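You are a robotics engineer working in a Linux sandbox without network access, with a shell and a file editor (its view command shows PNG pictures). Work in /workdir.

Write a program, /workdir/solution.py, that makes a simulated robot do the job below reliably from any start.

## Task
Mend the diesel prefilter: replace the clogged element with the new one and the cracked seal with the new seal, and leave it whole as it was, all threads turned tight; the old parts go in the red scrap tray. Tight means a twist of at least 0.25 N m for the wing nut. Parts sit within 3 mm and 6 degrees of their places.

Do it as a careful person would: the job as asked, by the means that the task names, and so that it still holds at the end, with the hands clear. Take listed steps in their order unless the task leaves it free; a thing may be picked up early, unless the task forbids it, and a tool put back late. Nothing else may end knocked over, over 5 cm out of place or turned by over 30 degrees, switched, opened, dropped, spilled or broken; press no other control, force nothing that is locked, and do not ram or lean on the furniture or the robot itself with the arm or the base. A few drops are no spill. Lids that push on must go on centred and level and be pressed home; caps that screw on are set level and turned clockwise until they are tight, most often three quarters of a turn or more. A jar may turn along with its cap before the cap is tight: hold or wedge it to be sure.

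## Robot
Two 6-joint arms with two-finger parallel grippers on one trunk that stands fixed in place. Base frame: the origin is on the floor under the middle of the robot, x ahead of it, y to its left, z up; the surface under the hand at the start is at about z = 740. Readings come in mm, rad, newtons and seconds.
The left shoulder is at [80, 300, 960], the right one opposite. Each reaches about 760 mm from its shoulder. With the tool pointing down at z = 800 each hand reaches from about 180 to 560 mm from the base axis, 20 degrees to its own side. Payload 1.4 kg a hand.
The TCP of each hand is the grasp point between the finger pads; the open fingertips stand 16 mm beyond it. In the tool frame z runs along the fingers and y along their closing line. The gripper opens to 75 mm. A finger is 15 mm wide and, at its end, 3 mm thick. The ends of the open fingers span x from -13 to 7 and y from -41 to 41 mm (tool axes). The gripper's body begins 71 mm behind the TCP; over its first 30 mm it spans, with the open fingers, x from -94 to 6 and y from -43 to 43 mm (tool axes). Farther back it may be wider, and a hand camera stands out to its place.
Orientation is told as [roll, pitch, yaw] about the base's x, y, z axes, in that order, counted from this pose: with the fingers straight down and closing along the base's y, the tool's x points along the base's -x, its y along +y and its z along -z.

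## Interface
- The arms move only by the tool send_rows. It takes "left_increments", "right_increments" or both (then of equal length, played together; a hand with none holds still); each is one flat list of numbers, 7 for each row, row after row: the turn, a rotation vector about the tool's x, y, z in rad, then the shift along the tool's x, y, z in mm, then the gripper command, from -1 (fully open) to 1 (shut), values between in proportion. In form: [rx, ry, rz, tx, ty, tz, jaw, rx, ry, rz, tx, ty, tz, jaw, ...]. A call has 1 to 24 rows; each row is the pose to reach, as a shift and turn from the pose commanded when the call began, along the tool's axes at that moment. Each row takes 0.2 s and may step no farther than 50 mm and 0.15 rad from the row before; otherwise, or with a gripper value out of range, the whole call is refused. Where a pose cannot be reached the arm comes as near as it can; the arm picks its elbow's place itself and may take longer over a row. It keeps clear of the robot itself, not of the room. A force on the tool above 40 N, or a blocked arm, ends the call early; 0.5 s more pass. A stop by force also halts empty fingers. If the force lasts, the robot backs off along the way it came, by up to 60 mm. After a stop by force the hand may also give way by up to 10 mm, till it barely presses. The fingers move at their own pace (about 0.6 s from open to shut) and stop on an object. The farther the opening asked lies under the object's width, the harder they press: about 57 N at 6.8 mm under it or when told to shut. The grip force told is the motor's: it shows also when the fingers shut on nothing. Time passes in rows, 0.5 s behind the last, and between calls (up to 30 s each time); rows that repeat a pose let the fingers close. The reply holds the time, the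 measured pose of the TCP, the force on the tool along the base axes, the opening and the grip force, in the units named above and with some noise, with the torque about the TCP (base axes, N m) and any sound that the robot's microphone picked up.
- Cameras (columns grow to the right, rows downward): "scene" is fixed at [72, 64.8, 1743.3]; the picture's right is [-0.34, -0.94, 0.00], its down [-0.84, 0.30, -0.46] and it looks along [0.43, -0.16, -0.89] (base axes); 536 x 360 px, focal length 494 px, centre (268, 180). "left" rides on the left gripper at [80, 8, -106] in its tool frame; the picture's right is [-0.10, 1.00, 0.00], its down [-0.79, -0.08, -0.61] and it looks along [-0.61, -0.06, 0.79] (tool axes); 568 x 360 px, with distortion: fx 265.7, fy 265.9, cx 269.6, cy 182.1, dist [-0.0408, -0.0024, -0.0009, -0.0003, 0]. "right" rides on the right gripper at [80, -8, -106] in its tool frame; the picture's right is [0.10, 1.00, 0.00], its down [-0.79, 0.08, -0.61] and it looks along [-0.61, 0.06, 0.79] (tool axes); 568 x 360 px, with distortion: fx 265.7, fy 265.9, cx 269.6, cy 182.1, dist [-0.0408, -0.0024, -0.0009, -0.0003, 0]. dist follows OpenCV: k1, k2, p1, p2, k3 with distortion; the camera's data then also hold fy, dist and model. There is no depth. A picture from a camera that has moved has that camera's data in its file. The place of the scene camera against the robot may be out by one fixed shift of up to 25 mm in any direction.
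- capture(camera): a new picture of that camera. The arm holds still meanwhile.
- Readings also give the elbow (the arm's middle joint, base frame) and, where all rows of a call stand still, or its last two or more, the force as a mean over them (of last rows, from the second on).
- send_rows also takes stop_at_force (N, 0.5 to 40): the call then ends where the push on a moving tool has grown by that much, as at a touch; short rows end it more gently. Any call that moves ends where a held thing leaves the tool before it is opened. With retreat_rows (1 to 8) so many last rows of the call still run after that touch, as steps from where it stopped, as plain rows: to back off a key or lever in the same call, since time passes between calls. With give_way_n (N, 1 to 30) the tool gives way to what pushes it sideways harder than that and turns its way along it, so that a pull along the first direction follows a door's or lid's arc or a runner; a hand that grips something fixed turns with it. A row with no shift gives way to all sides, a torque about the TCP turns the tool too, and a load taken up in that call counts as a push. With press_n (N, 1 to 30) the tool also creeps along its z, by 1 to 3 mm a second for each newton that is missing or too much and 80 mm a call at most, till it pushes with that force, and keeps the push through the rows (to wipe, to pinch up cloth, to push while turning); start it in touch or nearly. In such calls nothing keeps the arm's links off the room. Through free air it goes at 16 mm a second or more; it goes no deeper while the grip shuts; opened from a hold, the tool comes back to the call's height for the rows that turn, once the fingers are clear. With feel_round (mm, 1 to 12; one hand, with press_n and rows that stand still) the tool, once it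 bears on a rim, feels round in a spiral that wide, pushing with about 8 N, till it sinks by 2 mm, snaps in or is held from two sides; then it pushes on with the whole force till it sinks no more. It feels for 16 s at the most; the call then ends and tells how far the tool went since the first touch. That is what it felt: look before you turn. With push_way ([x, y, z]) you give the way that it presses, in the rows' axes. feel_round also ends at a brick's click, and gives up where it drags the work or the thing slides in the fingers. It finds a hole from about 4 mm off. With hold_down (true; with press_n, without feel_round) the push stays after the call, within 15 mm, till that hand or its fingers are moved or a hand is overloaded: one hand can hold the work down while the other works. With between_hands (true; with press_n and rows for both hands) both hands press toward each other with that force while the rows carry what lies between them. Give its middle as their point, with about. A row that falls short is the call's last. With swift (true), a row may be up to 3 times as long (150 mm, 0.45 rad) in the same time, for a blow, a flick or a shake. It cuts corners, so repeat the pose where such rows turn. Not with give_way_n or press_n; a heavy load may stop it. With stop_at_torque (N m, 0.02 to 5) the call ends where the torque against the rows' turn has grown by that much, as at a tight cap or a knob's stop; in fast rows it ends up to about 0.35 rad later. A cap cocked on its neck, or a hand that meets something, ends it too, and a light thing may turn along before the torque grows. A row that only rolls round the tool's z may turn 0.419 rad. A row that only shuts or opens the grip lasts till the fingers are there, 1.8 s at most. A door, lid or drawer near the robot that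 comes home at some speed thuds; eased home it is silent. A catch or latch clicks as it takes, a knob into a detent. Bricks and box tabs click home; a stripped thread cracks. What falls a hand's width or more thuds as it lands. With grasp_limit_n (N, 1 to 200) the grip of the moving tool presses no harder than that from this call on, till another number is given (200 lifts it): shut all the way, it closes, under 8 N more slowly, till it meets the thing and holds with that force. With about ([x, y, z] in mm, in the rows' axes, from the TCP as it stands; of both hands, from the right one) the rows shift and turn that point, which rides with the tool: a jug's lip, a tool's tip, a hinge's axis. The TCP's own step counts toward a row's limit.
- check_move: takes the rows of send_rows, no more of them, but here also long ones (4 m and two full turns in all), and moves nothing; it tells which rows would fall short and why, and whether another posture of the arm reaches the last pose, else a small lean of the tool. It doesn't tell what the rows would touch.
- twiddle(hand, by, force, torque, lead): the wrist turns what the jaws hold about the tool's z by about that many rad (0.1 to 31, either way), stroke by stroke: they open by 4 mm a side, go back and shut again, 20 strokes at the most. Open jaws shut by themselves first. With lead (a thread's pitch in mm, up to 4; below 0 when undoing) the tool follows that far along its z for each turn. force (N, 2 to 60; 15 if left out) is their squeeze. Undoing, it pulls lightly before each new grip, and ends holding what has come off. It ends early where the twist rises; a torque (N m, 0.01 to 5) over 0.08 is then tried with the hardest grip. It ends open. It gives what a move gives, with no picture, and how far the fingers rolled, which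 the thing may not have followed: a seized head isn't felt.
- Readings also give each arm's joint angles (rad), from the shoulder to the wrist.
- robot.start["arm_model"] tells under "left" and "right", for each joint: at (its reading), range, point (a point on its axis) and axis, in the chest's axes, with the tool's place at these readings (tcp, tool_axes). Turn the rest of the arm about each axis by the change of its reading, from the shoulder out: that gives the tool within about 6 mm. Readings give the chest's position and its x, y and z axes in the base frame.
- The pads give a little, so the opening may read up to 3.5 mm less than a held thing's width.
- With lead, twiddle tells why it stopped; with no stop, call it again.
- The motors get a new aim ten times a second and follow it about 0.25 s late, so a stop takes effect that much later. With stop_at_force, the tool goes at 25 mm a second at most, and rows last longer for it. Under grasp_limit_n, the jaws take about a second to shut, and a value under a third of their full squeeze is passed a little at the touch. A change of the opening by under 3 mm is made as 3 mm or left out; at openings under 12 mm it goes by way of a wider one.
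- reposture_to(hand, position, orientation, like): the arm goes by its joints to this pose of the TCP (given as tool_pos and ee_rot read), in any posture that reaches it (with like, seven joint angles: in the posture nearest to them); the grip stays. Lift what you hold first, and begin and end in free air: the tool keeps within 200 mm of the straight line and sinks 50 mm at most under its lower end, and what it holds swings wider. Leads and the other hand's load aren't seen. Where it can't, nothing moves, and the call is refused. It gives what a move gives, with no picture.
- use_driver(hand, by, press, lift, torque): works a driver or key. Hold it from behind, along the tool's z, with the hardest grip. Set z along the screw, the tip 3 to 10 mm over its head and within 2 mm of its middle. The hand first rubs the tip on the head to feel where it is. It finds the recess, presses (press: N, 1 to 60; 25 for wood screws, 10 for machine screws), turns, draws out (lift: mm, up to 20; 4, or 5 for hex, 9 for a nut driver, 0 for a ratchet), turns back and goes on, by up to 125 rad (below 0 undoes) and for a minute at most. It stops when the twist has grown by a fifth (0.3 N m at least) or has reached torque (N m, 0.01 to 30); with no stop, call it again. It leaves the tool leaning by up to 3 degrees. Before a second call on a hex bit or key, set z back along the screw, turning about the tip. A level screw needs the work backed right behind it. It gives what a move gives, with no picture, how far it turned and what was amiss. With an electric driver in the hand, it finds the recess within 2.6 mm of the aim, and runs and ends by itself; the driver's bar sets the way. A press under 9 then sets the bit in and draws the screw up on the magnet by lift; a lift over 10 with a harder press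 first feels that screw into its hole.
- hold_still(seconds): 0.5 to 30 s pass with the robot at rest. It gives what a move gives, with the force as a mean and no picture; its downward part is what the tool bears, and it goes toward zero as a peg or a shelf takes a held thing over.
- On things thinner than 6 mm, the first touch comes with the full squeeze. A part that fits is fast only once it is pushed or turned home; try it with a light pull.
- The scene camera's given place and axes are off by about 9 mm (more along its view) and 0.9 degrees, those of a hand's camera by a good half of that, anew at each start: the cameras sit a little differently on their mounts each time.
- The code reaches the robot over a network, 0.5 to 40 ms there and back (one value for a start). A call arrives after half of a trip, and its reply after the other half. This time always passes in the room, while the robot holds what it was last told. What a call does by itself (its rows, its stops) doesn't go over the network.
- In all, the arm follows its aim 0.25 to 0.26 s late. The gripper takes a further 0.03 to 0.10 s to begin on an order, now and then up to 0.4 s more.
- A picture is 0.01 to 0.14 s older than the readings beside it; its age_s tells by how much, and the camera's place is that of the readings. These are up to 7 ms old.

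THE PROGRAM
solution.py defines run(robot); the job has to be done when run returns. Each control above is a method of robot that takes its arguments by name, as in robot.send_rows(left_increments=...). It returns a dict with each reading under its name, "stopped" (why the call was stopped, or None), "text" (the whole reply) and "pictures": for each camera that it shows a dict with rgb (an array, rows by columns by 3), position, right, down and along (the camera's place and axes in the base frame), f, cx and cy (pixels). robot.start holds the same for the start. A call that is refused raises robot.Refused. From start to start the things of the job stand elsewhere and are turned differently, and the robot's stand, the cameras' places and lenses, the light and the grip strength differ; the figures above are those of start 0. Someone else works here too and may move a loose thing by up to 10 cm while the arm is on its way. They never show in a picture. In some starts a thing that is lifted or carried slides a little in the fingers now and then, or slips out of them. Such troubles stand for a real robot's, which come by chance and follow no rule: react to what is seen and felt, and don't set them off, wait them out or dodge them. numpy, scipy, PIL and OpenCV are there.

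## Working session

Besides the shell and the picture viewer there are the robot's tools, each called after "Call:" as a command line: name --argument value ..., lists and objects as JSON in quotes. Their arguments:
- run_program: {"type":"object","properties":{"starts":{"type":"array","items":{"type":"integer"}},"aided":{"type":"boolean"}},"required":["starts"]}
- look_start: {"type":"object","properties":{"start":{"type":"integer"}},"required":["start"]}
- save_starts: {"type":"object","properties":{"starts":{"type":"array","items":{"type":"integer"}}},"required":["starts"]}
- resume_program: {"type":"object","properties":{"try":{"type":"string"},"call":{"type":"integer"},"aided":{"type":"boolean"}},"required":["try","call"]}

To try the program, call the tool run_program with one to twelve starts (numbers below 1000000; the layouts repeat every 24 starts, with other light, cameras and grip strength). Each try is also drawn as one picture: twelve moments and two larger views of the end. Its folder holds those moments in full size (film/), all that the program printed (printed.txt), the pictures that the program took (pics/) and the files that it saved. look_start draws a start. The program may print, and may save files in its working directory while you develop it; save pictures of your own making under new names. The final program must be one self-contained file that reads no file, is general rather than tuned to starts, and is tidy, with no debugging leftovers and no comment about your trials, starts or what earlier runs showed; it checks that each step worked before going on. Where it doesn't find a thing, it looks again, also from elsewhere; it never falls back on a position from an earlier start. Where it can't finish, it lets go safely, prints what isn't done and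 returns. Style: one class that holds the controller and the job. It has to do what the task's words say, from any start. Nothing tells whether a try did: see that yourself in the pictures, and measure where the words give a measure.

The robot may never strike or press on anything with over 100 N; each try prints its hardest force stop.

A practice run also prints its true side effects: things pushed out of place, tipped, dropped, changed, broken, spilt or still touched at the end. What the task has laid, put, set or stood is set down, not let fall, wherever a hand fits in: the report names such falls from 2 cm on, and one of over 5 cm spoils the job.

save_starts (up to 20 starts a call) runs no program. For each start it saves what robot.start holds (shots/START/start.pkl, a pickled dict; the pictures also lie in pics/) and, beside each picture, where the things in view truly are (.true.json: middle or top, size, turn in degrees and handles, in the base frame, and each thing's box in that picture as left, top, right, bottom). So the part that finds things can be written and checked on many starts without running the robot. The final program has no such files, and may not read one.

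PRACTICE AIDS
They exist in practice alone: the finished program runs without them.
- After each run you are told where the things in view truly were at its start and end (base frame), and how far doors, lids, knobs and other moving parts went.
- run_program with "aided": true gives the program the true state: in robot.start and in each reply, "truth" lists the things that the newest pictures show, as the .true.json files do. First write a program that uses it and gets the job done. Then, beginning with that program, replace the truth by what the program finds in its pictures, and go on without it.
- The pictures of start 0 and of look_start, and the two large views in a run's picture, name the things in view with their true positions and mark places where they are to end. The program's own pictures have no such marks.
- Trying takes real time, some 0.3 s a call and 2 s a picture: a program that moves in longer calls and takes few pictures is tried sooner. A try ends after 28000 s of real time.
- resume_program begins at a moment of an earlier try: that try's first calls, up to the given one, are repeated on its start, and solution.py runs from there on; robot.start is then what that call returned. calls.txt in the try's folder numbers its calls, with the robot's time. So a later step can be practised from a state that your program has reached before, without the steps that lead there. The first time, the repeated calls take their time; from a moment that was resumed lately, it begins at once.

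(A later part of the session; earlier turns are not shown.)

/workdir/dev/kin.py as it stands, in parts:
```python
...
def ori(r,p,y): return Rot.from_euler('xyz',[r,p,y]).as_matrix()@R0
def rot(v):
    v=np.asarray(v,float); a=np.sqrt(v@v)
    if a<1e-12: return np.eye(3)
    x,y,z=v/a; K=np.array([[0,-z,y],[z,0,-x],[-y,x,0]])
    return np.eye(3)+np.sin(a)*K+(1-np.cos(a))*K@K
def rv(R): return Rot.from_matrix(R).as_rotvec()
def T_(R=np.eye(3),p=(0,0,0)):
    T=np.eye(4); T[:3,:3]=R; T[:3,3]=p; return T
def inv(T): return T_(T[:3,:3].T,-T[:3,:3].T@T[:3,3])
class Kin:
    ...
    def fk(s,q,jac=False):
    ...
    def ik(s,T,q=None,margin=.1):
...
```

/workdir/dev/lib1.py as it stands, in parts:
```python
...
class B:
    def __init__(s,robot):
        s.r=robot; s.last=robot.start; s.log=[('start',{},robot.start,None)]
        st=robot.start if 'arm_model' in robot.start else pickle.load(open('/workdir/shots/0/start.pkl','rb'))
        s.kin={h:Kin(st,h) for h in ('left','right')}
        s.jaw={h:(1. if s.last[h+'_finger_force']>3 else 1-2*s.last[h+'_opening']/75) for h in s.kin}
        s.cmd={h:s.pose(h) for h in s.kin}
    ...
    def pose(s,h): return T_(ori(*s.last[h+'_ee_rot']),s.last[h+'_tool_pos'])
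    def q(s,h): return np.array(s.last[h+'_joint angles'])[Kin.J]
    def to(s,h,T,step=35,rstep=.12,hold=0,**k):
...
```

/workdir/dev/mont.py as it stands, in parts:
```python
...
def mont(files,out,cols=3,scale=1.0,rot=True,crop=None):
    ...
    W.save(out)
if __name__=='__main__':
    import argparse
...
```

Call:
run_program --starts '[1,23]' --aided true

```text
start 1: the program ran to its end; ended at 143 s after 98 calls; force stops 0; side effects: none; picture: runs/004_start1/film.png
truly, at the start (base frame, mm): new seal middle [419.0, -300.0, 755.0], turned -125.0 degrees; new element middle [442.0, -158.0, 770.0], turned 75.0 degrees; filter bowl middle [400.0, -50.0, 842.0], turned -90.0 degrees; wing nut middle [400.0, -50.0, 899.0], turned -90.0 degrees; clogged element middle [400.0, -50.0, 833.0], turned -90.0 degrees; cracked seal middle [400.0, -50.0, 793.0], turned -90.0 degrees; scrap top [400.0, 220.0, 744.0], turned -90.0 degrees; seal rest middle [419.0, -300.0, 746.0], turned -125.0 degrees; red scrap tray middle [400.0, 220.0, 755.0], turned -90.0 degrees; leaflet middle [666.0, -55.0, 873.0], turned -91.0 degrees
truly, at the end (base frame, mm): new seal middle [419.0, -300.0, 755.0], turned -125.0 degrees; new element middle [442.0, -158.0, 770.0], turned 75.0 degrees; element collar middle [400.0, -50.0, 872.0], turned -90.0 degrees; filter bowl middle [400.0, -50.0, 842.0], turned -90.0 degrees; wing nut middle [400.0, -50.0, 899.0], turned -90.0 degrees; clogged element middle [400.0, -50.0, 833.0], turned -90.0 degrees; cracked seal middle [400.0, -50.0, 793.0], turned -90.0 degrees; scrap top [400.0, 220.0, 744.0], turned -90.0 degrees; seal rest middle [419.0, -300.0, 746.0], turned -125.0 degrees; red scrap tray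 middle [400.0, 220.0, 755.0], turned -90.0 degrees; leaflet middle [666.0, -55.0, 873.0], turned -91.0 degrees
7 [328.8, 24.1, 952.8] err [-1.1, -1.3, 1.4, -0.6, -0.4, 0.2] F [1.5, -2.9, 1.0] T [0.07, 0.08, 0.03] open 75.0 0.1 None {}
64  91.7 [297.9, -64.3, 961.6] err [1.4, 0.4, -0.8, 0.3, 0.6, 0.2] F [0.3, -1.2, 0.2] T [0.02, 0.09, 0.03] open 75.0 0.1 None {}
66  93.3 [310.1, -64.8, 963.4] err [0.2, -0.1, -1.5, 0.4, 0.2, -0.2] F [3.9, -6.5, 1.6] T [0.15, 0.0, -0.04] open 75.0 0.0 None {}
68  96.9 [379.7, -12.3, 968.7] err [-0.1, 0.5, 1.5, -0.8, -0.2, 0.4] F [-1.4, 1.7, -0.8] T [-0.04, 0.0, 0.02] open 75.0 0.1 None {}
70  98.5 [405.0, -1.6, 952.4] err [-1.3, -0.1, -2.7, 0.7, 0.2, 0.2] F [1.8, -1.9, 0.3] T [0.04, 0.0, 0.04] open 75.0 0.1 None {}
72  102.7 [346.3, -51.8, 947.9] err [0.5, 1.6, -2.2, 0.5, 0.4, -0.1] F [2.4, -1.4, -0.2] T [0.01, 0.0, -0.06] open 75.0 0.0 None {}
74  106.7 [369.0, 51.6, 961.8] err [-1.4, 0.8, -2.4, 0.4, 0.5, 0.3] F [1.8, -0.8, 0.0] T [0.07, 0.02, 0.04] open 75.0 0.1 None {}
76  108.7 [399.0, -38.5, 956.6] err [1.8, 0.2, 2.1, -0.5, 0.0, 0.2] F [-2.4, 2.5, -1.0] T [-0.05, 0.01, 0.02] open 75.0 0.2 None {}
78  112.0 [352.4, -14.7, 978.7] err [0.1, -1.2, 1.1, 0.2, -0.4, -0.6] F [-3.7, 5.4, -3.9] T [-0.06, -0.06, -0.07] open 75.0 0.0 None {}
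80  115.4 [404.4, -24.7, 944.5] err [-1.1, 0.0, -2.8, 0.7, 0.3, 0.1] F [3.3, -5.0, 0.2] T [0.18, -0.03, 0.02] open 75.0 0.2 None {}
82  119.2 [354.6, 74.8, 947.6] err [1.6, 0.1, -2.2, 0.7, -0.1, -0.4] F [1.4, -1.0, 0.0] T [0.03, -0.03, -0.04] open 75.0 0.0 None {}
84  121.4 [338.2, 31.8, 959.0] err [0.1, 1.4, 1.1, -0.2, -0.1, 0.1] F [-1.0, 1.4, -0.3] T [-0.02, -0.02, -0.08] open 75.0 0.0 None {}
86  125.6 [422.6, 15.0, 991.9] err [-1.2, 2.3, -1.4, 0.6, 0.4, 0.4] F [0.2, 0.1, -0.4] T [0.03, 0.01, 0.04] open 75.0 0.1 None {}
88  127.2 [363.3, -1.9, 956.0] err [-1.5, -0.6, 1.5, -0.5, 0.0, 0.4] F [-2.4, 2.9, -0.7] T [-0.03, 0.0, 0.04] open 75.0 0.0 None {}
90  128.8 [334.8, 32.6, 944.6] err [-2.5, -2.1, -1.8, 0.4, 0.4, -0.7] F [5.1, -4.6, 1.1] T [0.08, 0.1, -0.15] open 75.0 0.0 None {}
92  133.8 [365.0, -82.8, 992.2] err [1.0, 0.5, 2.3, -0.1, -0.7, -0.2] F [0.2, -0.4, -0.3] T [0.02, 0.01, -0.02] open 75.0 0.1 None {}
94  138.4 [358.1, -0.6, 945.7] err [0.3, 0.7, -2.6, 0.4, 0.5, 0.4] F [5.5, -4.8, 1.0] T [0.03, 0.03, 0.02] open 75.0 0.0 None {}
96  139.9 [312.6, -53.5, 957.3] err [2.7, 0.1, 2.1, -0.4, -0.6, 0.1] F [2.7, -3.2, 2.1] T [-0.04, -0.02, -0.04] open 75.0 0.0 None {}
98  142.7 [348.3, 302.0, 953.1] err [-1.0, 2.5, 0.0, 0.4, -0.2, -0.1] F [-3.7, 0.6, -1.2] T [0.02, -0.08, -0.03] open 75.0 0.1 None {}

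start 23: the program crashed; ended at 0 s after 1 calls; force stops 0; side effects: none; picture: runs/004_start23/film.png
truly, at the start (base frame, mm): new seal middle [434.0, -236.0, 755.0], turned -71.0 degrees; new element middle [529.0, -236.0, 770.0], turned 93.0 degrees; filter bowl middle [400.0, -50.0, 842.0], turned -90.0 degrees; wing nut middle [400.0, -50.0, 899.0], turned -90.0 degrees; clogged element middle [400.0, -50.0, 833.0], turned -90.0 degrees; cracked seal middle [400.0, -50.0, 793.0], turned -90.0 degrees; scrap top [400.0, 220.0, 744.0], turned -90.0 degrees; seal rest middle [434.0, -236.0, 746.0], turned -71.0 degrees; red scrap tray middle [400.0, 220.0, 755.0], turned -90.0 degrees; leaflet middle [697.0, -74.0, 873.0], turned -100.0 degrees
truly, at the end (base frame, mm): new seal middle [434.0, -236.0, 755.0], turned -71.0 degrees; new element middle [529.0, -236.0, 770.0], turned 93.0 degrees; filter bowl middle [400.0, -50.0, 842.0], turned -90.0 degrees; wing nut middle [400.0, -50.0, 899.0], turned -90.0 degrees; clogged element middle [400.0, -50.0, 833.0], turned -90.0 degrees; cracked seal middle [400.0, -50.0, 793.0], turned -90.0 degrees; scrap top [400.0, 220.0, 744.0], turned -90.0 degrees; seal rest middle [434.0, -236.0, 746.0], turned -71.0 degrees; red scrap tray middle [400.0, 220.0, 755.0], turned -90.0 degrees; leaflet middle [697.0, -74.0, 873.0], turned -100.0 degrees
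Traceback (most recent call last):
  File "solution.py", line 83, in run
    b.to(h,home)
    ~~~~^^^^^^^^
  File "solution.py", line 63, in to
    o=s.call('send_rows',**{h+'_increments':[float(x) for x in rows]},**k)
  File "solution.py", line 50, in call
    o=getattr(s.r,name)(**k); s.log.append((name,k,o,{h:c.copy() for h,c in s.cmd.items()}))
Refused: -1.0026666666666664 is not a number from -1 to 1
```

```bash
cd /workdir/dev; sed -i "s|else 1-2\*s.last\[h+'_opening'\]/75)|else max(-1.,1-2*s.last[h+'_opening']/75))|" lib1.py; cd ../runs/004_start1/pics; python3 /workdir/dev/mont.py -c 3 $(ls 0[0-9][0-9]_*t.png | sed -n '3~4p')
```

```text
(no output)
```

View /tmp/m.png

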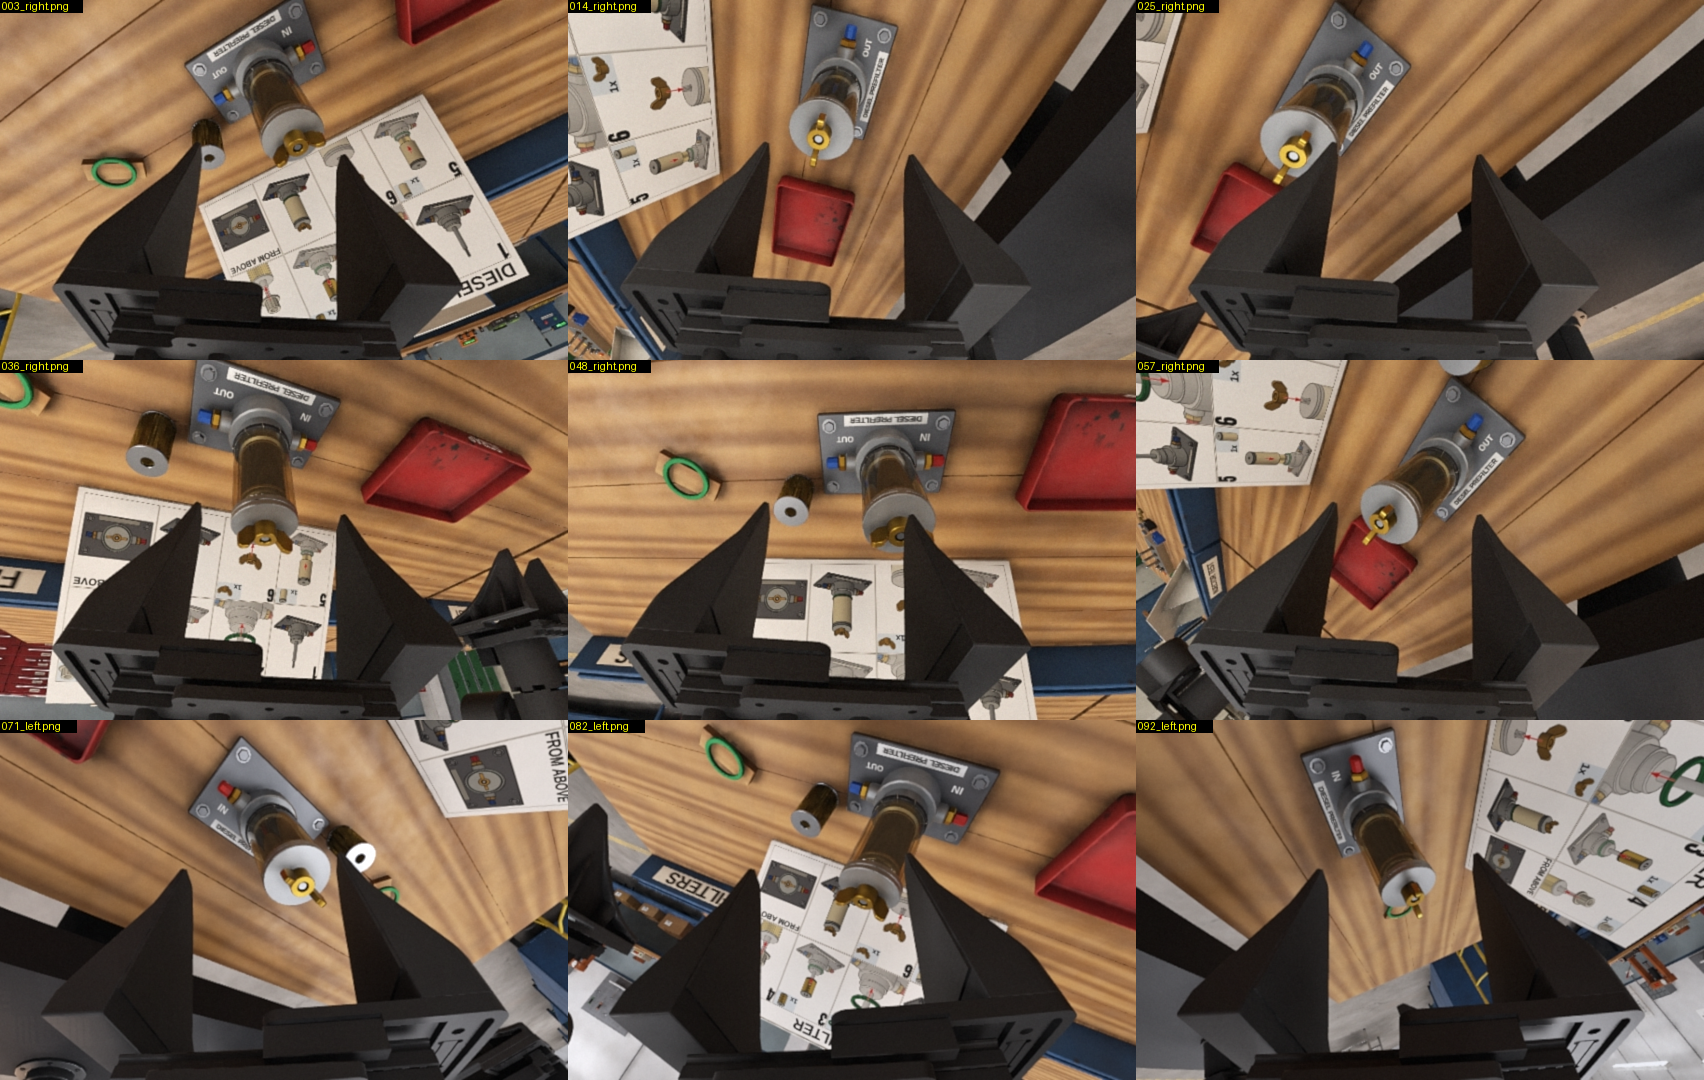

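```bash
cd /workdir/dev; cat > vis0.py <<'EOF'
import numpy as np, cv2, pickle
from kin import *
from mont import mont
np.set_printoptions(precision=2,suppress=True,linewidth=170)
def campose(p):
    u,_,v=np.linalg.svd(np.c_[p['right'],p['down'],p['along']]); return T_(u@v,p['position'])
def projc(p,X):
    x=X[...,0]/X[...,2];y=X[...,1]/X[...,2]
    k1,k2,p1,p2,k3=p.get('dist',np.zeros(5)); r=x*x+y*y; g=1+r*(k1+r*(k2+r*k3))
    return np.stack([p['f']*(x*g+2*p1*x*y+p2*(r+2*x*x))+p['cx'],p.get('fy',p['f'])*(y*g+p1*(r+2*y*y)+2*p2*x*y)+p['cy']],-1)
def proj(p,C,X): return projc(p,(np.asarray(X,float)-C[:3,3])@C[:3,:3])
def rays(p,uv):
    K=np.array([[p['f'],0,p['cx']],[0,p.get('fy',p['f']),p['cy']],[0,0,1]])
    n=cv2.undistortPoints(np.asarray(uv,float).reshape(-1,1,2),K,np.array(p.get('dist',np.zeros(5)),float)).reshape(-1,2)
    return np.c_[n,np.ones(len(n))]
def circ(c,r,n=60):
    a=np.linspace(0,2*np.pi,n); return np.c_[c[0]+r*np.cos(a),c[1]+r*np.sin(a),np.full(n,c[2])]
def rect(c,a,b): 
    P=np.array([[-a,-b,0],[a,-b,0],[a,b,0],[-a,b,0],[-a,-b,0]])+np.array(c,float)
    return np.vstack([np.linspace(P[i],P[i+1],8) for i in range(4)])
def views(run):
    L=pickle.load(open(f'/workdir/runs/{run}/log.pkl','rb')); V=[]; last=None
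    for i,e in enumerate(L):
        o=e[2]
        if 'right_tool_pos' in o: last=o
        for h,p in o['pictures'].items():
            if h!='scene': V.append(dict(i=i,h=h,p=p,r=last,C=campose(p),truth=o.get('truth')))
    return L,V
def up(rgb,s): return cv2.resize(rgb,None,fx=s,fy=s,interpolation=cv2.INTER_CUBIC)
def draw(im,uv,s,col=(0,255,0)): cv2.polylines(im,[np.round(((uv+.5)*s-.5)*16).astype(np.int32)],False,col,1,cv2.LINE_AA,4)
def dots(im,uv,s,col=(0,255,0),r=1):
    for u in np.atleast_2d(uv):
        if np.all(np.abs(u)<2000): cv2.circle(im,tuple(np.round(((u+.5)*s-.5)*16).astype(int).tolist()),int(r*16),col,-1,cv2.LINE_AA,4)
def crop(im,c,s,w,h=None):
    h=h or w
    M=np.float32([[1,0,-round(c[0]*s-w/2)],[0,1,-round(c[1]*s-h/2)]]); return cv2.warpAffine(im,M,(w,h))
EOF
python3 -c "
from vis0 import *
L,V=views('004_start1'); F=np.array([400,-50,740.]); ims=[]
for v in V[2::4][:12]:
    im=up(v['p']['rgb'],2)
    for X in (rect(F+[0,0,6],50,70),circ(F+[0,0,148],28),circ([442,-158,800],20.5),circ([419,-300,755],26),rect([400,220,770],65,95)): draw(im,proj(v['p'],v['C'],X),2)
    ims.append(crop(im,proj(v['p'],v['C'],F+[0,0,60]),2,480,440))
mont(ims,'/tmp/m.png',4,rot=False)
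"
```

```text
/workdir/dev/vis0.py:30: RuntimeWarning: invalid value encountered in cast
  def draw(im,uv,s,col=(0,255,0)): cv2.polylines(im,[np.round(((uv+.5)*s-.5)*16).astype(np.int32)],False,col,1,cv2.LINE_AA,4)
```

View /tmp/m.png

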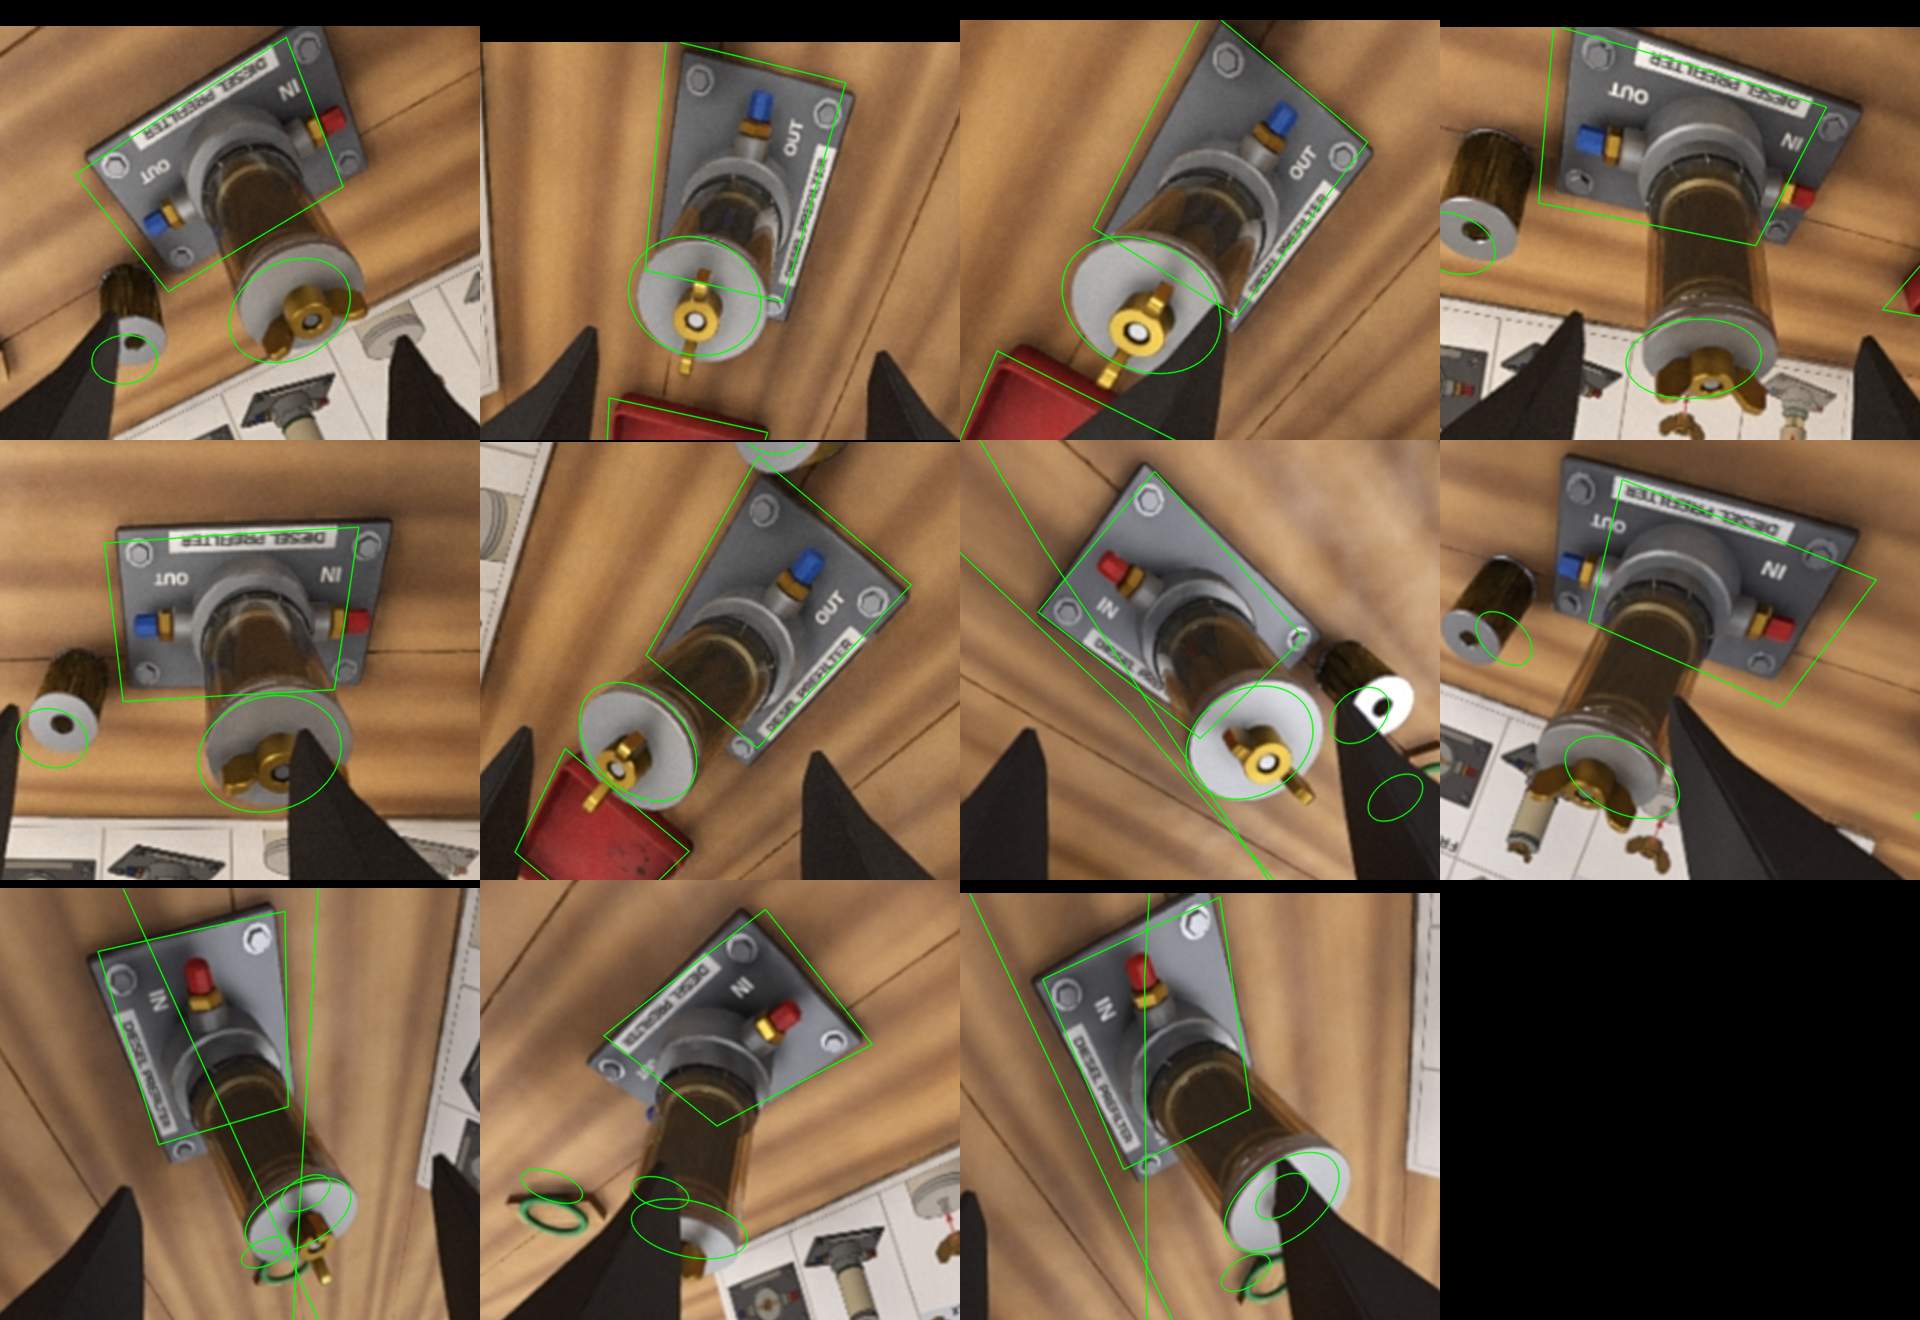

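```bash
cd /workdir/dev; cat > sfm.py <<'EOF'
from vis0 import *
import sys, scipy.sparse as sp, scipy.sparse.linalg as spl
def skew(v):
    S=np.zeros(v.shape[:-1]+(3,3)); S[...,0,1]=-v[...,2];S[...,0,2]=v[...,1];S[...,1,0]=v[...,2];S[...,1,2]=-v[...,0];S[...,2,0]=-v[...,1];S[...,2,1]=v[...,0]; return S
def sfm(V):
    masks={}
    for h in ('left','right'):
        A=np.array([v['p']['rgb'].astype(float) for v in V if v['h']==h]); 
        m=(np.percentile(A[...,0]-A[...,2],80,axis=0)<22).astype(np.uint8)
        masks[h]=1-cv2.dilate(m,np.ones((9,9)))
    sift=cv2.SIFT_create(contrastThreshold=.02)
    for v in V:
        g=cv2.cvtColor(v['p']['rgb'],cv2.COLOR_RGB2GRAY)
        k,d=cv2.SIFT_create(0,3,.02,10,1.6,True).detectAndCompute(g,masks[v['h']])
        v['uv']=np.array([x.pt for x in k]); v['n']=rays(v['p'],v['uv']); v['d']=np.sqrt(d/d.sum(1,keepdims=True))
    par={}
    def find(a):
        while par.setdefault(a,a)!=a: a=par[a]
        return a
    bf=cv2.BFMatcher()
    for i,a in enumerate(V):
        for j,b in enumerate(V[:i]):
            m=[(x.queryIdx,x.trainIdx) for x,y in bf.knnMatch(a['d'],b['d'],k=2) if x.distance<.75*y.distance]
            if len(m)<15: continue
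            m=np.array(m); ra=a['n'][m[:,0]]@a['C'][:3,:3].T; rb=b['n'][m[:,1]]@b['C'][:3,:3].T
            nn=np.cross(ra,b['C'][:3,3]-a['C'][:3,3]); e=np.abs((nn*rb).sum(1))/np.linalg.norm(nn,axis=1)/np.linalg.norm(rb,axis=1)
            m=m[e<.2]
            if len(m)<15: continue
            E,inl=cv2.findEssentialMat(a['n'][m[:,0],:2],b['n'][m[:,1],:2],np.eye(3),cv2.RANSAC,.999,.8/266)
            if inl.sum()<15: continue
            for x,y in m[inl.ravel()>0]: par[find((i,x))]=find((j,y))
    tr={}
    for a in list(par): tr.setdefault(find(a),[]).append(a)
    tr=[t for t in tr.values() if len(t)>=3 and len({a for a,_ in t})==len(t)]
    C=np.array([v['C'] for v in V]); X=[];obs=[]
    for t in tr:
        A=np.zeros((3,3));bb=np.zeros(3);D=[]
        for i,k in t:
            d=C[i,:3,:3]@V[i]['n'][k]; d/=np.linalg.norm(d); M=np.eye(3)-np.outer(d,d); A+=M;bb+=M@C[i,:3,3]
        if np.linalg.eigvalsh(A)[0]<.03: continue
        x=np.linalg.solve(A,bb)
        if min(((x-C[i,:3,3])@C[i,:3,2]) for i,_ in t)<80: continue
        obs+=[(i,len(X),*V[i]['n'][k][:2]) for i,k in t]; X.append(x)
    X=np.array(X);obs=np.array(obs);ci=obs[:,0].astype(int);pi=obs[:,1].astype(int);C0=C.copy();N=len(V);M=len(obs)
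    for it in range(60):
        R=C[ci,:3,:3]; Y=np.einsum('nji,nj->ni',R,X[pi]-C[ci,:3,3]); r=(Y[:,:2]/Y[:,2:]-obs[:,2:])*266
        P=np.zeros((M,2,3));P[:,0,0]=P[:,1,1]=266/Y[:,2];P[:,:,2]=-266*Y[:,:2]/Y[:,2:]**2
        Jx=P@R.transpose(0,2,1); Jr=P@skew(Y)
        s=max(.4,20*.8**it); w=1/np.sqrt(1+(r**2).sum(1)/s**2)/max(1,s)
        Jv=np.concatenate([-Jx,Jr,Jx],2)*w[:,None,None]
        cols=np.concatenate([ci[:,None]*6+np.arange(6),6*N+pi[:,None]*3+np.arange(3)],1)
        J=sp.csr_matrix((Jv.ravel(),(np.repeat(np.arange(2*M),9),np.repeat(cols,2,0).ravel())),shape=(2*M,6*N+3*len(X)))
        wp=np.r_[np.tile([.02]*3+[1]*3,N),np.full(3*len(X),.01)]**2
        e=np.r_[np.concatenate([np.r_[C[i,:3,3]-C0[i,:3,3],rv(C0[i,:3,:3].T@C[i,:3,:3])] for i in range(N)]),np.zeros(3*len(X))]
        d=-spl.spsolve((J.T@J+sp.diags(wp)).tocsc(),J.T@(r*w[:,None]).ravel()+wp*e)
        for i in range(N): C[i,:3,3]+=d[6*i:6*i+3]; C[i,:3,:3]=C[i,:3,:3]@rot(d[6*i+3:6*i+6])
        X+=np.clip(d[6*N:].reshape(-1,3),-40,40)
    e=np.linalg.norm(r,axis=1); print('obs',M,'pts',len(X),'median',np.median(e),'per view',np.bincount(ci[e<1],minlength=N))
    return C,X,np.bincount(ci[e<1],minlength=N)
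if __name__=='__main__':
    L,V=views(sys.argv[1]); C,X,n=sfm(V); pickle.dump((C,X,n),open(f'sfm_{sys.argv[1]}.pkl','wb'))
    for v,c,k in zip(V,C,n): print(v['h'],k,c[:3,3]-v['C'][:3,3],np.degrees(rv(c[:3,:3]@v['C'][:3,:3].T)),np.array(v['r'][v['h']+'_joint angles'])[Kin.J])
EOF
time python3 sfm.py 004_start1
```

```text
obs 6994 pts 1049 median 0.2958358706663431 per view [ 27   0 189  29 141 117 116 115 149 164  34 181 102 145 125 166  47  62 114 144  92  47 121 146 173 174  52 128 116 121 147 169 172 164 178  54 172  58 170 177 170  54
 130 175 159 142]
right 27 [ 8.3  -1.11  1.1 ] [-1.82  0.86  3.64] [ 0.01  0.47  1.62  1.04  1.58 -0.  ]
left 0 [0. 0. 0.] [0. 0. 0.] [ 0.01  0.47  1.63  1.04  1.58 -0.  ]
right 189 [-4.86 -3.34  0.07] [-2.2  -0.15  2.78] [0.59 0.13 1.73 0.98 1.55 1.16]
right 29 [0.8  4.88 4.81] [-1.08 -0.97  3.34] [ 0.69  0.44  1.38  1.33  1.57 -1.51]
right 141 [-0.37  1.33  5.65] [-1.84 -1.27  3.39] [ 0.75  0.51  1.22  1.37  1.57 -0.37]
right 117 [-1.27  3.41  4.81] [-1.63 -1.45  3.65] [ 0.73  0.56  1.19  1.38  1.57 -0.39]
right 116 [0.03 3.92 6.2 ] [-1.53 -1.2   3.5 ] [ 0.7   0.42  1.31  1.29  1.58 -0.97]
right 115 [-0.76 -0.67  4.83] [-1.36 -0.83  2.7 ] [ 0.7  -0.04  2.09  0.55  1.61 -1.24]
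right 149 [ 1.78 -1.24  3.77] [-1.44 -0.56  2.57] [ 0.55 -0.05  2.07  0.55  1.52 -1.07]
right 164 [-6.06 -5.3  -1.24] [-2.12 -0.14  2.41] [ 0.63 -0.1   2.07  0.67  1.57  1.38]
right 34 [0.48 2.75 5.74] [-0.86 -1.21  3.5 ] [ 0.71  0.29  1.61  1.24  1.57 -1.44]
right 181 [-7.25 -3.25 -1.6 ] [-2.23 -0.29  2.55] [0.66 0.1  1.86 0.74 1.58 1.29]
right 102 [-2.89  0.56  0.31] [-2.1  -0.2   3.57] [0.46 0.42 1.37 1.35 1.57 0.8 ]
right 145 [-5.97 -1.75 -1.53] [-1.98  0.01  3.5 ] [0.53 0.35 1.44 1.36 1.57 1.47]
right 125 [-3.2  -4.97  0.79] [-2.22 -0.75  2.58] [0.66 0.15 1.81 0.81 1.59 0.44]
right 166 [-5.2  -2.06  0.39] [-2.06 -0.21  3.76] [0.56 0.35 1.41 1.38 1.58 1.21]
right 47 [1.19 6.   5.7 ] [-1.06 -0.92  3.62] [ 0.65  0.37  1.46  1.32  1.57 -1.49]
right 62 [ 0.83 -1.77  6.34] [-1.28 -1.15  3.02] [ 0.76 -0.04  2.    0.93  1.59 -1.29]
right 114 [-3.12 -0.76  0.21] [-2.13 -0.52  3.71] [0.54 0.48 1.33 1.32 1.58 0.7 ]
right 144 [ 0.96 -2.35  4.35] [-1.64 -0.94  2.7 ] [ 0.65  0.04  1.92  0.76  1.58 -0.75]
right 92 [ 0.26 -4.37  4.29] [-1.24 -1.12  2.58] [ 0.78 -0.23  2.25  0.65  1.64 -1.25]
right 47 [ 2.32 -0.61  5.75] [-1.11 -0.89  3.28] [ 0.64 -0.08  2.03  1.    1.57 -1.51]
right 121 [ 0.28 -0.82  5.1 ] [-1.33 -0.76  2.57] [ 0.67 -0.02  2.05  0.62  1.58 -1.34]
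right 146 [-7.32  2.2  -1.26] [-2.11 -0.16  3.72] [0.56 0.59 1.17 1.38 1.58 1.34]
left 173 [7.09 3.74 0.27] [ 3.5   0.43 -1.28] [0.78 0.5  1.25 1.11 1.56 0.25]
left 174 [-2.27 -6.57  3.83] [ 3.66  0.11 -1.33] [ 0.73  0.25  1.69  0.72  1.55 -0.96]
left 52 [-4.56 -7.08 -3.55] [ 2.65  0.78 -1.37] [ 0.81  0.48  1.31  1.11  1.57 -1.43]
left 128 [-2.98 12.65 -8.32] [ 3.57  1.08 -1.49] [0.74 0.34 1.56 1.04 1.56 1.5 ]
left 116 [-0.78 10.33 -3.02] [ 2.87  1.5  -1.63] [0.7  0.48 1.33 1.28 1.56 1.05]
left 121 [ 8.13  5.65 -5.28] [ 4.45 -0.1  -0.95] [0.94 0.33 1.54 0.82 1.63 0.83]
left 147 [ 4.2   7.9  -9.81] [ 4.98 -0.25 -1.06] [0.9  0.21 1.77 0.59 1.62 1.17]
left 169 [ 6.61 -4.25  0.81] [ 2.98  0.68 -1.34] [ 0.82  0.7   0.9   1.34  1.57 -0.49]
left 172 [ 0.66 -7.02  1.92] [ 3.56  0.28 -1.47] [ 0.8   0.44  1.44  0.85  1.58 -0.93]
left 164 [ 5.07 11.19 -8.33] [ 4.22  0.38 -1.08] [0.8  0.41 1.51 0.82 1.57 1.11]
left 178 [-2.5  -6.07  5.42] [ 3.85 -0.15 -1.16] [ 0.74  0.12  1.84  0.65  1.54 -0.79]
left 54 [-1.83 -8.29 -2.53] [ 3.37  0.27 -1.26] [ 0.89  0.47  1.41  0.86  1.6  -1.37]
left 172 [ 7.86 -1.83  1.45] [ 3.44  0.41 -1.44] [ 0.83  0.62  1.    1.3   1.58 -0.03]
left 58 [ -4.17 -11.13  -2.23] [ 3.94  0.27 -1.5 ] [ 0.86  0.42  1.54  0.76  1.6  -1.45]
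left 170 [1.69 4.95 2.76] [ 3.42  0.51 -1.34] [0.61 0.21 1.72 0.84 1.51 0.11]
left 177 [ 0.38 12.1  -3.7 ] [ 3.48  0.81 -1.22] [0.66 0.26 1.62 0.96 1.53 0.95]
left 170 [ 1.02 -5.96  2.81] [ 3.42  0.36 -1.32] [ 0.74  0.44  1.27  1.01  1.55 -1.  ]
left 54 [-0.44 -8.48 -2.96] [ 2.38  0.96 -1.38] [ 0.87  0.64  1.07  1.35  1.57 -1.08]
left 130 [-1.58 -8.58  2.56] [ 3.51  0.23 -1.45] [ 0.87  0.17  1.81  0.76  1.6  -0.93]
left 175 [  3.14  10.41 -10.56] [ 4.13  0.64 -1.39] [0.81 0.62 1.   1.22 1.58 1.42]
left 159 [ 2.55 -6.56  1.03] [ 3.39  0.42 -1.3 ] [ 0.87  0.41  1.47  0.94  1.59 -0.76]
left 142 [ 9.12 -6.73 -0.58] [ 3.34  0.45 -1.44] [ 0.99  0.71  0.94  1.34  1.6  -0.23]
real	0m50.062s
user	0m53.874s
sys	0m1.808s
```

```bash
cd /workdir/dev; cat > fitkin.py <<'EOF'
from vis0 import *
import sys
from scipy.optimize import least_squares
run=sys.argv[1]
L,V=views(run); C,X,n=pickle.load(open(f'sfm_{run}.pkl','rb'))
K={h:Kin(L[0][2],h) for h in ('left','right')}
prev={}
for v,c,k in zip(V,C,n):
    h=v['h']; v['T']=c; v['n']=k; v['q']=np.array(v['r'][h+'_joint angles'])[Kin.J]; v['P']=T_(ori(*v['r'][h+'_ee_rot']),v['r'][h+'_tool_pos'])
    v['q']=K[h].ik(v['P'],v['q'],0)[0]
    v['dir']=np.sign(v['q']-prev.get(h,v['q'])); prev[h]=v['q']
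V=[v for v in V if v['n']>40]
def model(x,v,mode):
    h=v['h']; p=x[7:].reshape(2,-1)[int(h=='left')]; q=v['q']
    dq=p[:6].copy()
    if 'g' in mode: dq+=p[12:18]*(q-[.7,.3,1.5,1,1.57,0])
    if 'b' in mode: dq+=p[18:24]*v['dir']
    F=K[h].fk(q+dq/57.3)
    if 'B' in mode: F=T_(rot(p[24:27]/57.3),p[27:30])@T_(p=-K[h].pt[0])@F; F=T_(p=K[h].pt[0])@F
    T=F@inv(v['P'])@v['C']@T_(rot(p[6:9]/57.3),p[9:12])
    c=np.array([400,-50,900]); G=rot(x[:3]/57.3)
    return T_(G@T[:3,:3],c+x[3:6]+(1+x[6]/100)*G@(T[:3,3]-c))
def res(x,mode):
    out=[]
    for v in V:
        T=model(x,v,mode); out.append(np.r_[T[:3,3]-v['T'][:3,3],np.degrees(rv(T[:3,:3]@v['T'][:3,:3].T))*5])
    return np.array(out)
for mode in ('','B','g','b','gb','gbB'):
    r=least_squares(lambda x:np.r_[res(x,mode).ravel(),x*.03],np.zeros(67),loss='soft_l1',max_nfev=15)
    print('mode',mode,'rms',res(r.x,mode).std(0)/[1,1,1,5,5,5],'gauge',r.x[:7])
    for p in r.x[7:].reshape(2,5,6): print('   ',*p)
    if mode in('',): print(res(r.x,mode)[::2]/[1,1,1,5,5,5])
EOF
time python3 fitkin.py 004_start1
```

```text
mode  rms [0.54 0.82 0.41 0.12 0.08 0.11] gauge [ 1.02 -0.78  2.31  0.41  2.36 10.5   1.29]
    [ 1.15  1.47  0.79 -0.36  2.    2.26] [-0.14  1.07 -2.17 -3.45  2.56 -1.98] [ 0. -0.  0.  0. -0. -0.] [-0. -0. -0. -0.  0. -0.] [ 0. -0. -0. -0.  0. -0.]
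    [-0.49  0.9   1.28  0.68 -0.5  -4.33] [-0.28  0.33  0.19  3.02  3.48 11.57] [0. 0. 0. 0. 0. 0.] [0. 0. 0. 0. 0. 0.] [0. 0. 0. 0. 0. 0.]
[[-0.5   0.02 -0.33  0.03 -0.12  0.11]
 [ 0.25 -1.79  0.18 -0.16  0.14 -0.07]
 [-0.15 -0.18 -0.76  0.11 -0.12 -0.12]
 [-0.06  0.08  0.54  0.07 -0.07  0.1 ]
 [ 1.15 -1.98  0.36 -0.06  0.12  0.01]
 [-0.55  0.33  0.65  0.15 -0.07  0.12]
 [ 0.58 -0.31  0.25 -0.27  0.04  0.  ]
 [ 0.16 -0.46  0.6  -0.07  0.13 -0.13]
 [-0.07  0.68  0.66 -0.05 -0.05  0.14]
 [-0.43  0.78 -0.96  0.08 -0.09  0.11]
 [-0.02 -0.13 -0.13  0.    0.05 -0.06]
 [ 0.23 -1.42  0.56  0.23  0.1  -0.14]
 [ 0.64  1.5  -0.05  0.04  0.03  0.18]
 [ 0.91  0.43  0.25 -0.05 -0.09  0.22]
 [ 0.45  1.   -0.01 -0.04 -0.09  0.13]
 [ 1.25  0.38  0.03 -0.09  0.02  0.02]
 [ 0.32  0.57 -0.45 -0.1   0.15  0.04]
 [ 0.05 -0.   -0.16 -0.04 -0.07  0.12]
 [-0.17 -1.   -0.25 -0.06 -0.07 -0.02]
 [-0.73  0.02 -0.03  0.08 -0.11  0.08]
 [-0.72 -0.28  0.37  0.03 -0.11 -0.12]]
mode B rms [0.51 0.8  0.39 0.12 0.08 0.11] gauge [-0.04  1.21  2.19 -0.18  0.9   0.83  1.4 ]
    [ 0.61  1.14  2.09 -1.53  2.02  1.04] [-0.13  0.35 -1.25 -1.01  1.01  0.24] [ 0.  0.  0. -0. -0. -0.] [ 0. -0. -0.  0. -0. -0.] [ 0.9  -1.84  0.63  0.55  1.07  0.66]
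    [-0.36  0.57  0.91  1.12 -0.6  -4.13] [-0.27  0.17  0.39  3.54  4.52 10.44] [ 0.  0. -0. -0. -0.  0.] [-0. -0.  0. -0. -0. -0.] [ 1.25 -1.88  0.35 -0.7  -0.14  0.17]
mode g rms [0.5  0.8  0.43 0.1  0.06 0.1 ] gauge [ 1.04 -0.88  2.35  0.66  2.95  9.4   1.66]
    [1.04 1.41 0.37 0.24 1.95 1.64] [-0.14  0.66 -1.72 -2.17  2.12 -0.43] [-0.81  0.27  0.06 -0.42 -1.12  0.03] [ 0. -0.  0. -0. -0. -0.] [ 0. -0. -0.  0. -0. -0.]
    [-0.4   1.2   1.01  0.73 -0.59 -4.67] [-0.27  0.55 -0.09  2.33  4.51 10.88] [-0.54 -0.39 -0.23 -0.21 -1.27 -0.03] [0. 0. 0. 0. 0. 0.] [0. 0. 0. 0. 0. 0.]
mode b rms [0.41 0.72 0.38 0.1  0.07 0.08] gauge [ 0.95 -0.71  2.32  0.02  2.26  9.32  1.63]
    [ 1.13  1.48  0.62 -0.31  1.97  2.7 ] [-0.15  1.33 -2.55 -4.5   2.78 -1.54] [ 0.  0.  0.  0. -0.  0.] [-0.07 -0.04  0.02 -0.03  0.04 -0.01] [ 0. -0. -0.  0.  0. -0.]
    [-0.48  1.08  1.19  0.58 -0.41 -4.72] [-0.26  0.54 -0.09  2.34  4.75 10.73] [ 0.  0.  0.  0. -0.  0.] [-0.1  -0.08 -0.08 -0.04 -0.05 -0.03] [0. 0. 0. 0. 0. 0.]
mode gb rms [0.47 0.76 0.44 0.09 0.07 0.09] gauge [ 0.92 -0.58  2.16  0.01  1.01  1.81  0.44]
    [ 1.33  1.24 -1.62  1.99  2.03  0.43] [-0.13 -0.07 -0.75  0.45  0.82 -1.14] [ 0.18  1.59  1.11 -0.15 -0.25  0.01] [-0.07 -0.04  0.04  0.02  0.05 -0.02] [-0.  0.  0. -0.  0.  0.]
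    [-0.58  0.74  0.53  1.45 -0.27 -4.57] [-0.25  0.5  -0.03  2.54  6.61  6.27] [ 0.41  0.69  0.42 -0.08  0.15  0.  ] [-0.1  -0.12 -0.13 -0.03 -0.06 -0.01] [0. 0. 0. 0. 0. 0.]
mode gbB rms [0.37 0.68 0.37 0.09 0.07 0.08] gauge [0.59 0.51 2.21 0.53 0.96 0.51 2.17]
    [ 0.61  0.93  0.97 -0.11  2.01  0.48] [-0.13 -0.03 -0.81  0.17  1.89  0.93] [-0.35  0.22 -0.17 -0.55 -2.05  0.03] [-0.07 -0.03  0.03  0.01  0.06 -0.02] [ 0.31 -1.15  0.62  0.99  1.86  0.25]
    [-0.32  1.16  1.05  1.03 -0.48 -4.64] [-0.27  0.47  0.01  2.52  4.91 11.51] [-0.26 -0.25 -0.39 -0.45 -1.61  0.05] [-0.1  -0.04 -0.03  0.   -0.05 -0.06] [ 0.1  -1.55  0.31 -0.42 -0.92  0.26]
real	1m0.582s
user	1m8.154s
sys	0m0.127s
```

```bash
cd /workdir/dev; cat > ortho.py <<'EOF'
from vis0 import *
L,V=views('004_start1'); C,X,n=pickle.load(open('sfm_004_start1.pkl','rb'))
rng=np.random.default_rng(0)
S=X[(np.abs(X[:,2]-740)<25)&(np.abs(X[:,0]-400)<400)&(np.abs(X[:,1])<600)]; print(len(S))
S=S[np.lexsort(S.T[::-1])]
print(S[:: max(1,len(S)//70)].round(1).tolist())
# leaflet plane
best=0
for i in range(500):
    a=X[rng.choice(len(X),3)]; nn=np.cross(a[1]-a[0],a[2]-a[0]); nn/=np.linalg.norm(nn)+1e-9
    k=np.abs((X-a[0])@nn)<1.5
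    if k.sum()>best and nn@nn>.5: best=k.sum(); N=nn
print(best,N)
ims=[]
for i in (4,12,15,18,23,28,31,36):
    v=V[i]; g=np.mgrid[70:-70:-.4,90:-90:-.4]; P=np.stack([400+g[0],-50+g[1],np.full(g[0].shape,746.)],-1)
    uv=proj(v['p'],C[i],P).astype(np.float32); ims.append(cv2.remap(v['p']['rgb'],uv,None,cv2.INTER_CUBIC))
mont(ims,'/tmp/m.png',4,rot=False)
EOF
python3 ortho.py
```

```text
409
[[140.2, -20.6, 760.8], [206.0, -326.0, 731.7], [242.0, 33.6, 736.3], [267.2, 29.2, 734.0], [277.5, -14.4, 730.7], [284.3, -113.1, 741.3], [287.0, -174.5, 733.8], [289.6, -252.2, 734.5], [290.4, -94.7, 736.9], [292.8, -297.0, 734.2], [296.2, -94.1, 736.1], [308.1, -285.4, 729.4], [322.9, -187.1, 743.4], [325.6, -165.6, 731.2], [333.0, 275.3, 743.7], [339.4, 18.0, 744.7], [341.2, -38.0, 723.5], [343.4, -43.2, 748.3], [344.8, -25.7, 744.2], [346.4, -118.3, 738.3], [347.6, 13.8, 743.8], [348.9, -26.0, 744.3], [349.3, 19.4, 746.8], [349.6, -235.6, 726.7], [350.4, -139.8, 732.5], [351.2, -68.4, 743.8], [352.6, 105.9, 736.9], [354.0, 11.2, 745.8], [355.5, 26.1, 736.6], [357.4, -110.2, 746.6], [359.7, -115.9, 742.4], [363.0, -95.2, 741.7], [365.7, 5.8, 744.8], [368.7, 1.8, 744.4], [372.9, -87.6, 743.5], [374.9, -263.7, 732.9], [375.5, -120.6, 735.5], [377.0, 29.2, 743.9], [378.4, -184.6, 721.1], [381.7, -61.7, 747.4], [383.0, -13.7, 763.9], [385.9, 13.7, 750.5], [388.6, -321.7, 730.0], [390.2, 12.3, 763.9], [392.8, -102.8, 752.3], [394.6, -83.6, 762.1], [396.9, -313.7, 744.1], [397.7, -96.8, 762.9], [400.3, -88.6, 762.2], [402.4, 27.3, 750.3], [407.5, -79.2, 756.0], [411.5, -73.0, 764.4], [415.2, 136.7, 733.4], [417.6, -158.3, 745.0], [420.8, -142.8, 744.8], [424.1, -245.5, 734.9], [425.9, -110.1, 741.7], [428.0, 21.8, 740.4], [429.0, 20.3, 734.5], [431.4, -256.1, 737.0], [433.3, -259.8,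 746.4], [434.8, -390.1, 729.8], [437.6, 138.1, 743.3], [439.8, 18.3, 746.4], [443.6, -243.1, 731.1], [454.5, -240.0, 735.2], [463.7, 10.5, 736.5], [484.1, -252.9, 731.2], [487.7, -40.5, 732.3], [530.6, -379.0, 724.5], [549.2, 265.5, 735.2], [556.3, -269.4, 730.6], [558.1, 161.7, 746.4], [563.9, -34.8, 745.4], [566.2, 158.0, 751.0], [568.7, 37.4, 746.9], [570.2, 143.5, 757.8], [574.3, -254.2, 748.6], [578.0, -243.7, 733.9], [580.9, -145.9, 753.5], [583.1, -51.8, 764.3], [621.5, 24.1, 732.9]]
384 [ 0.86  0.03 -0.5 ]
```

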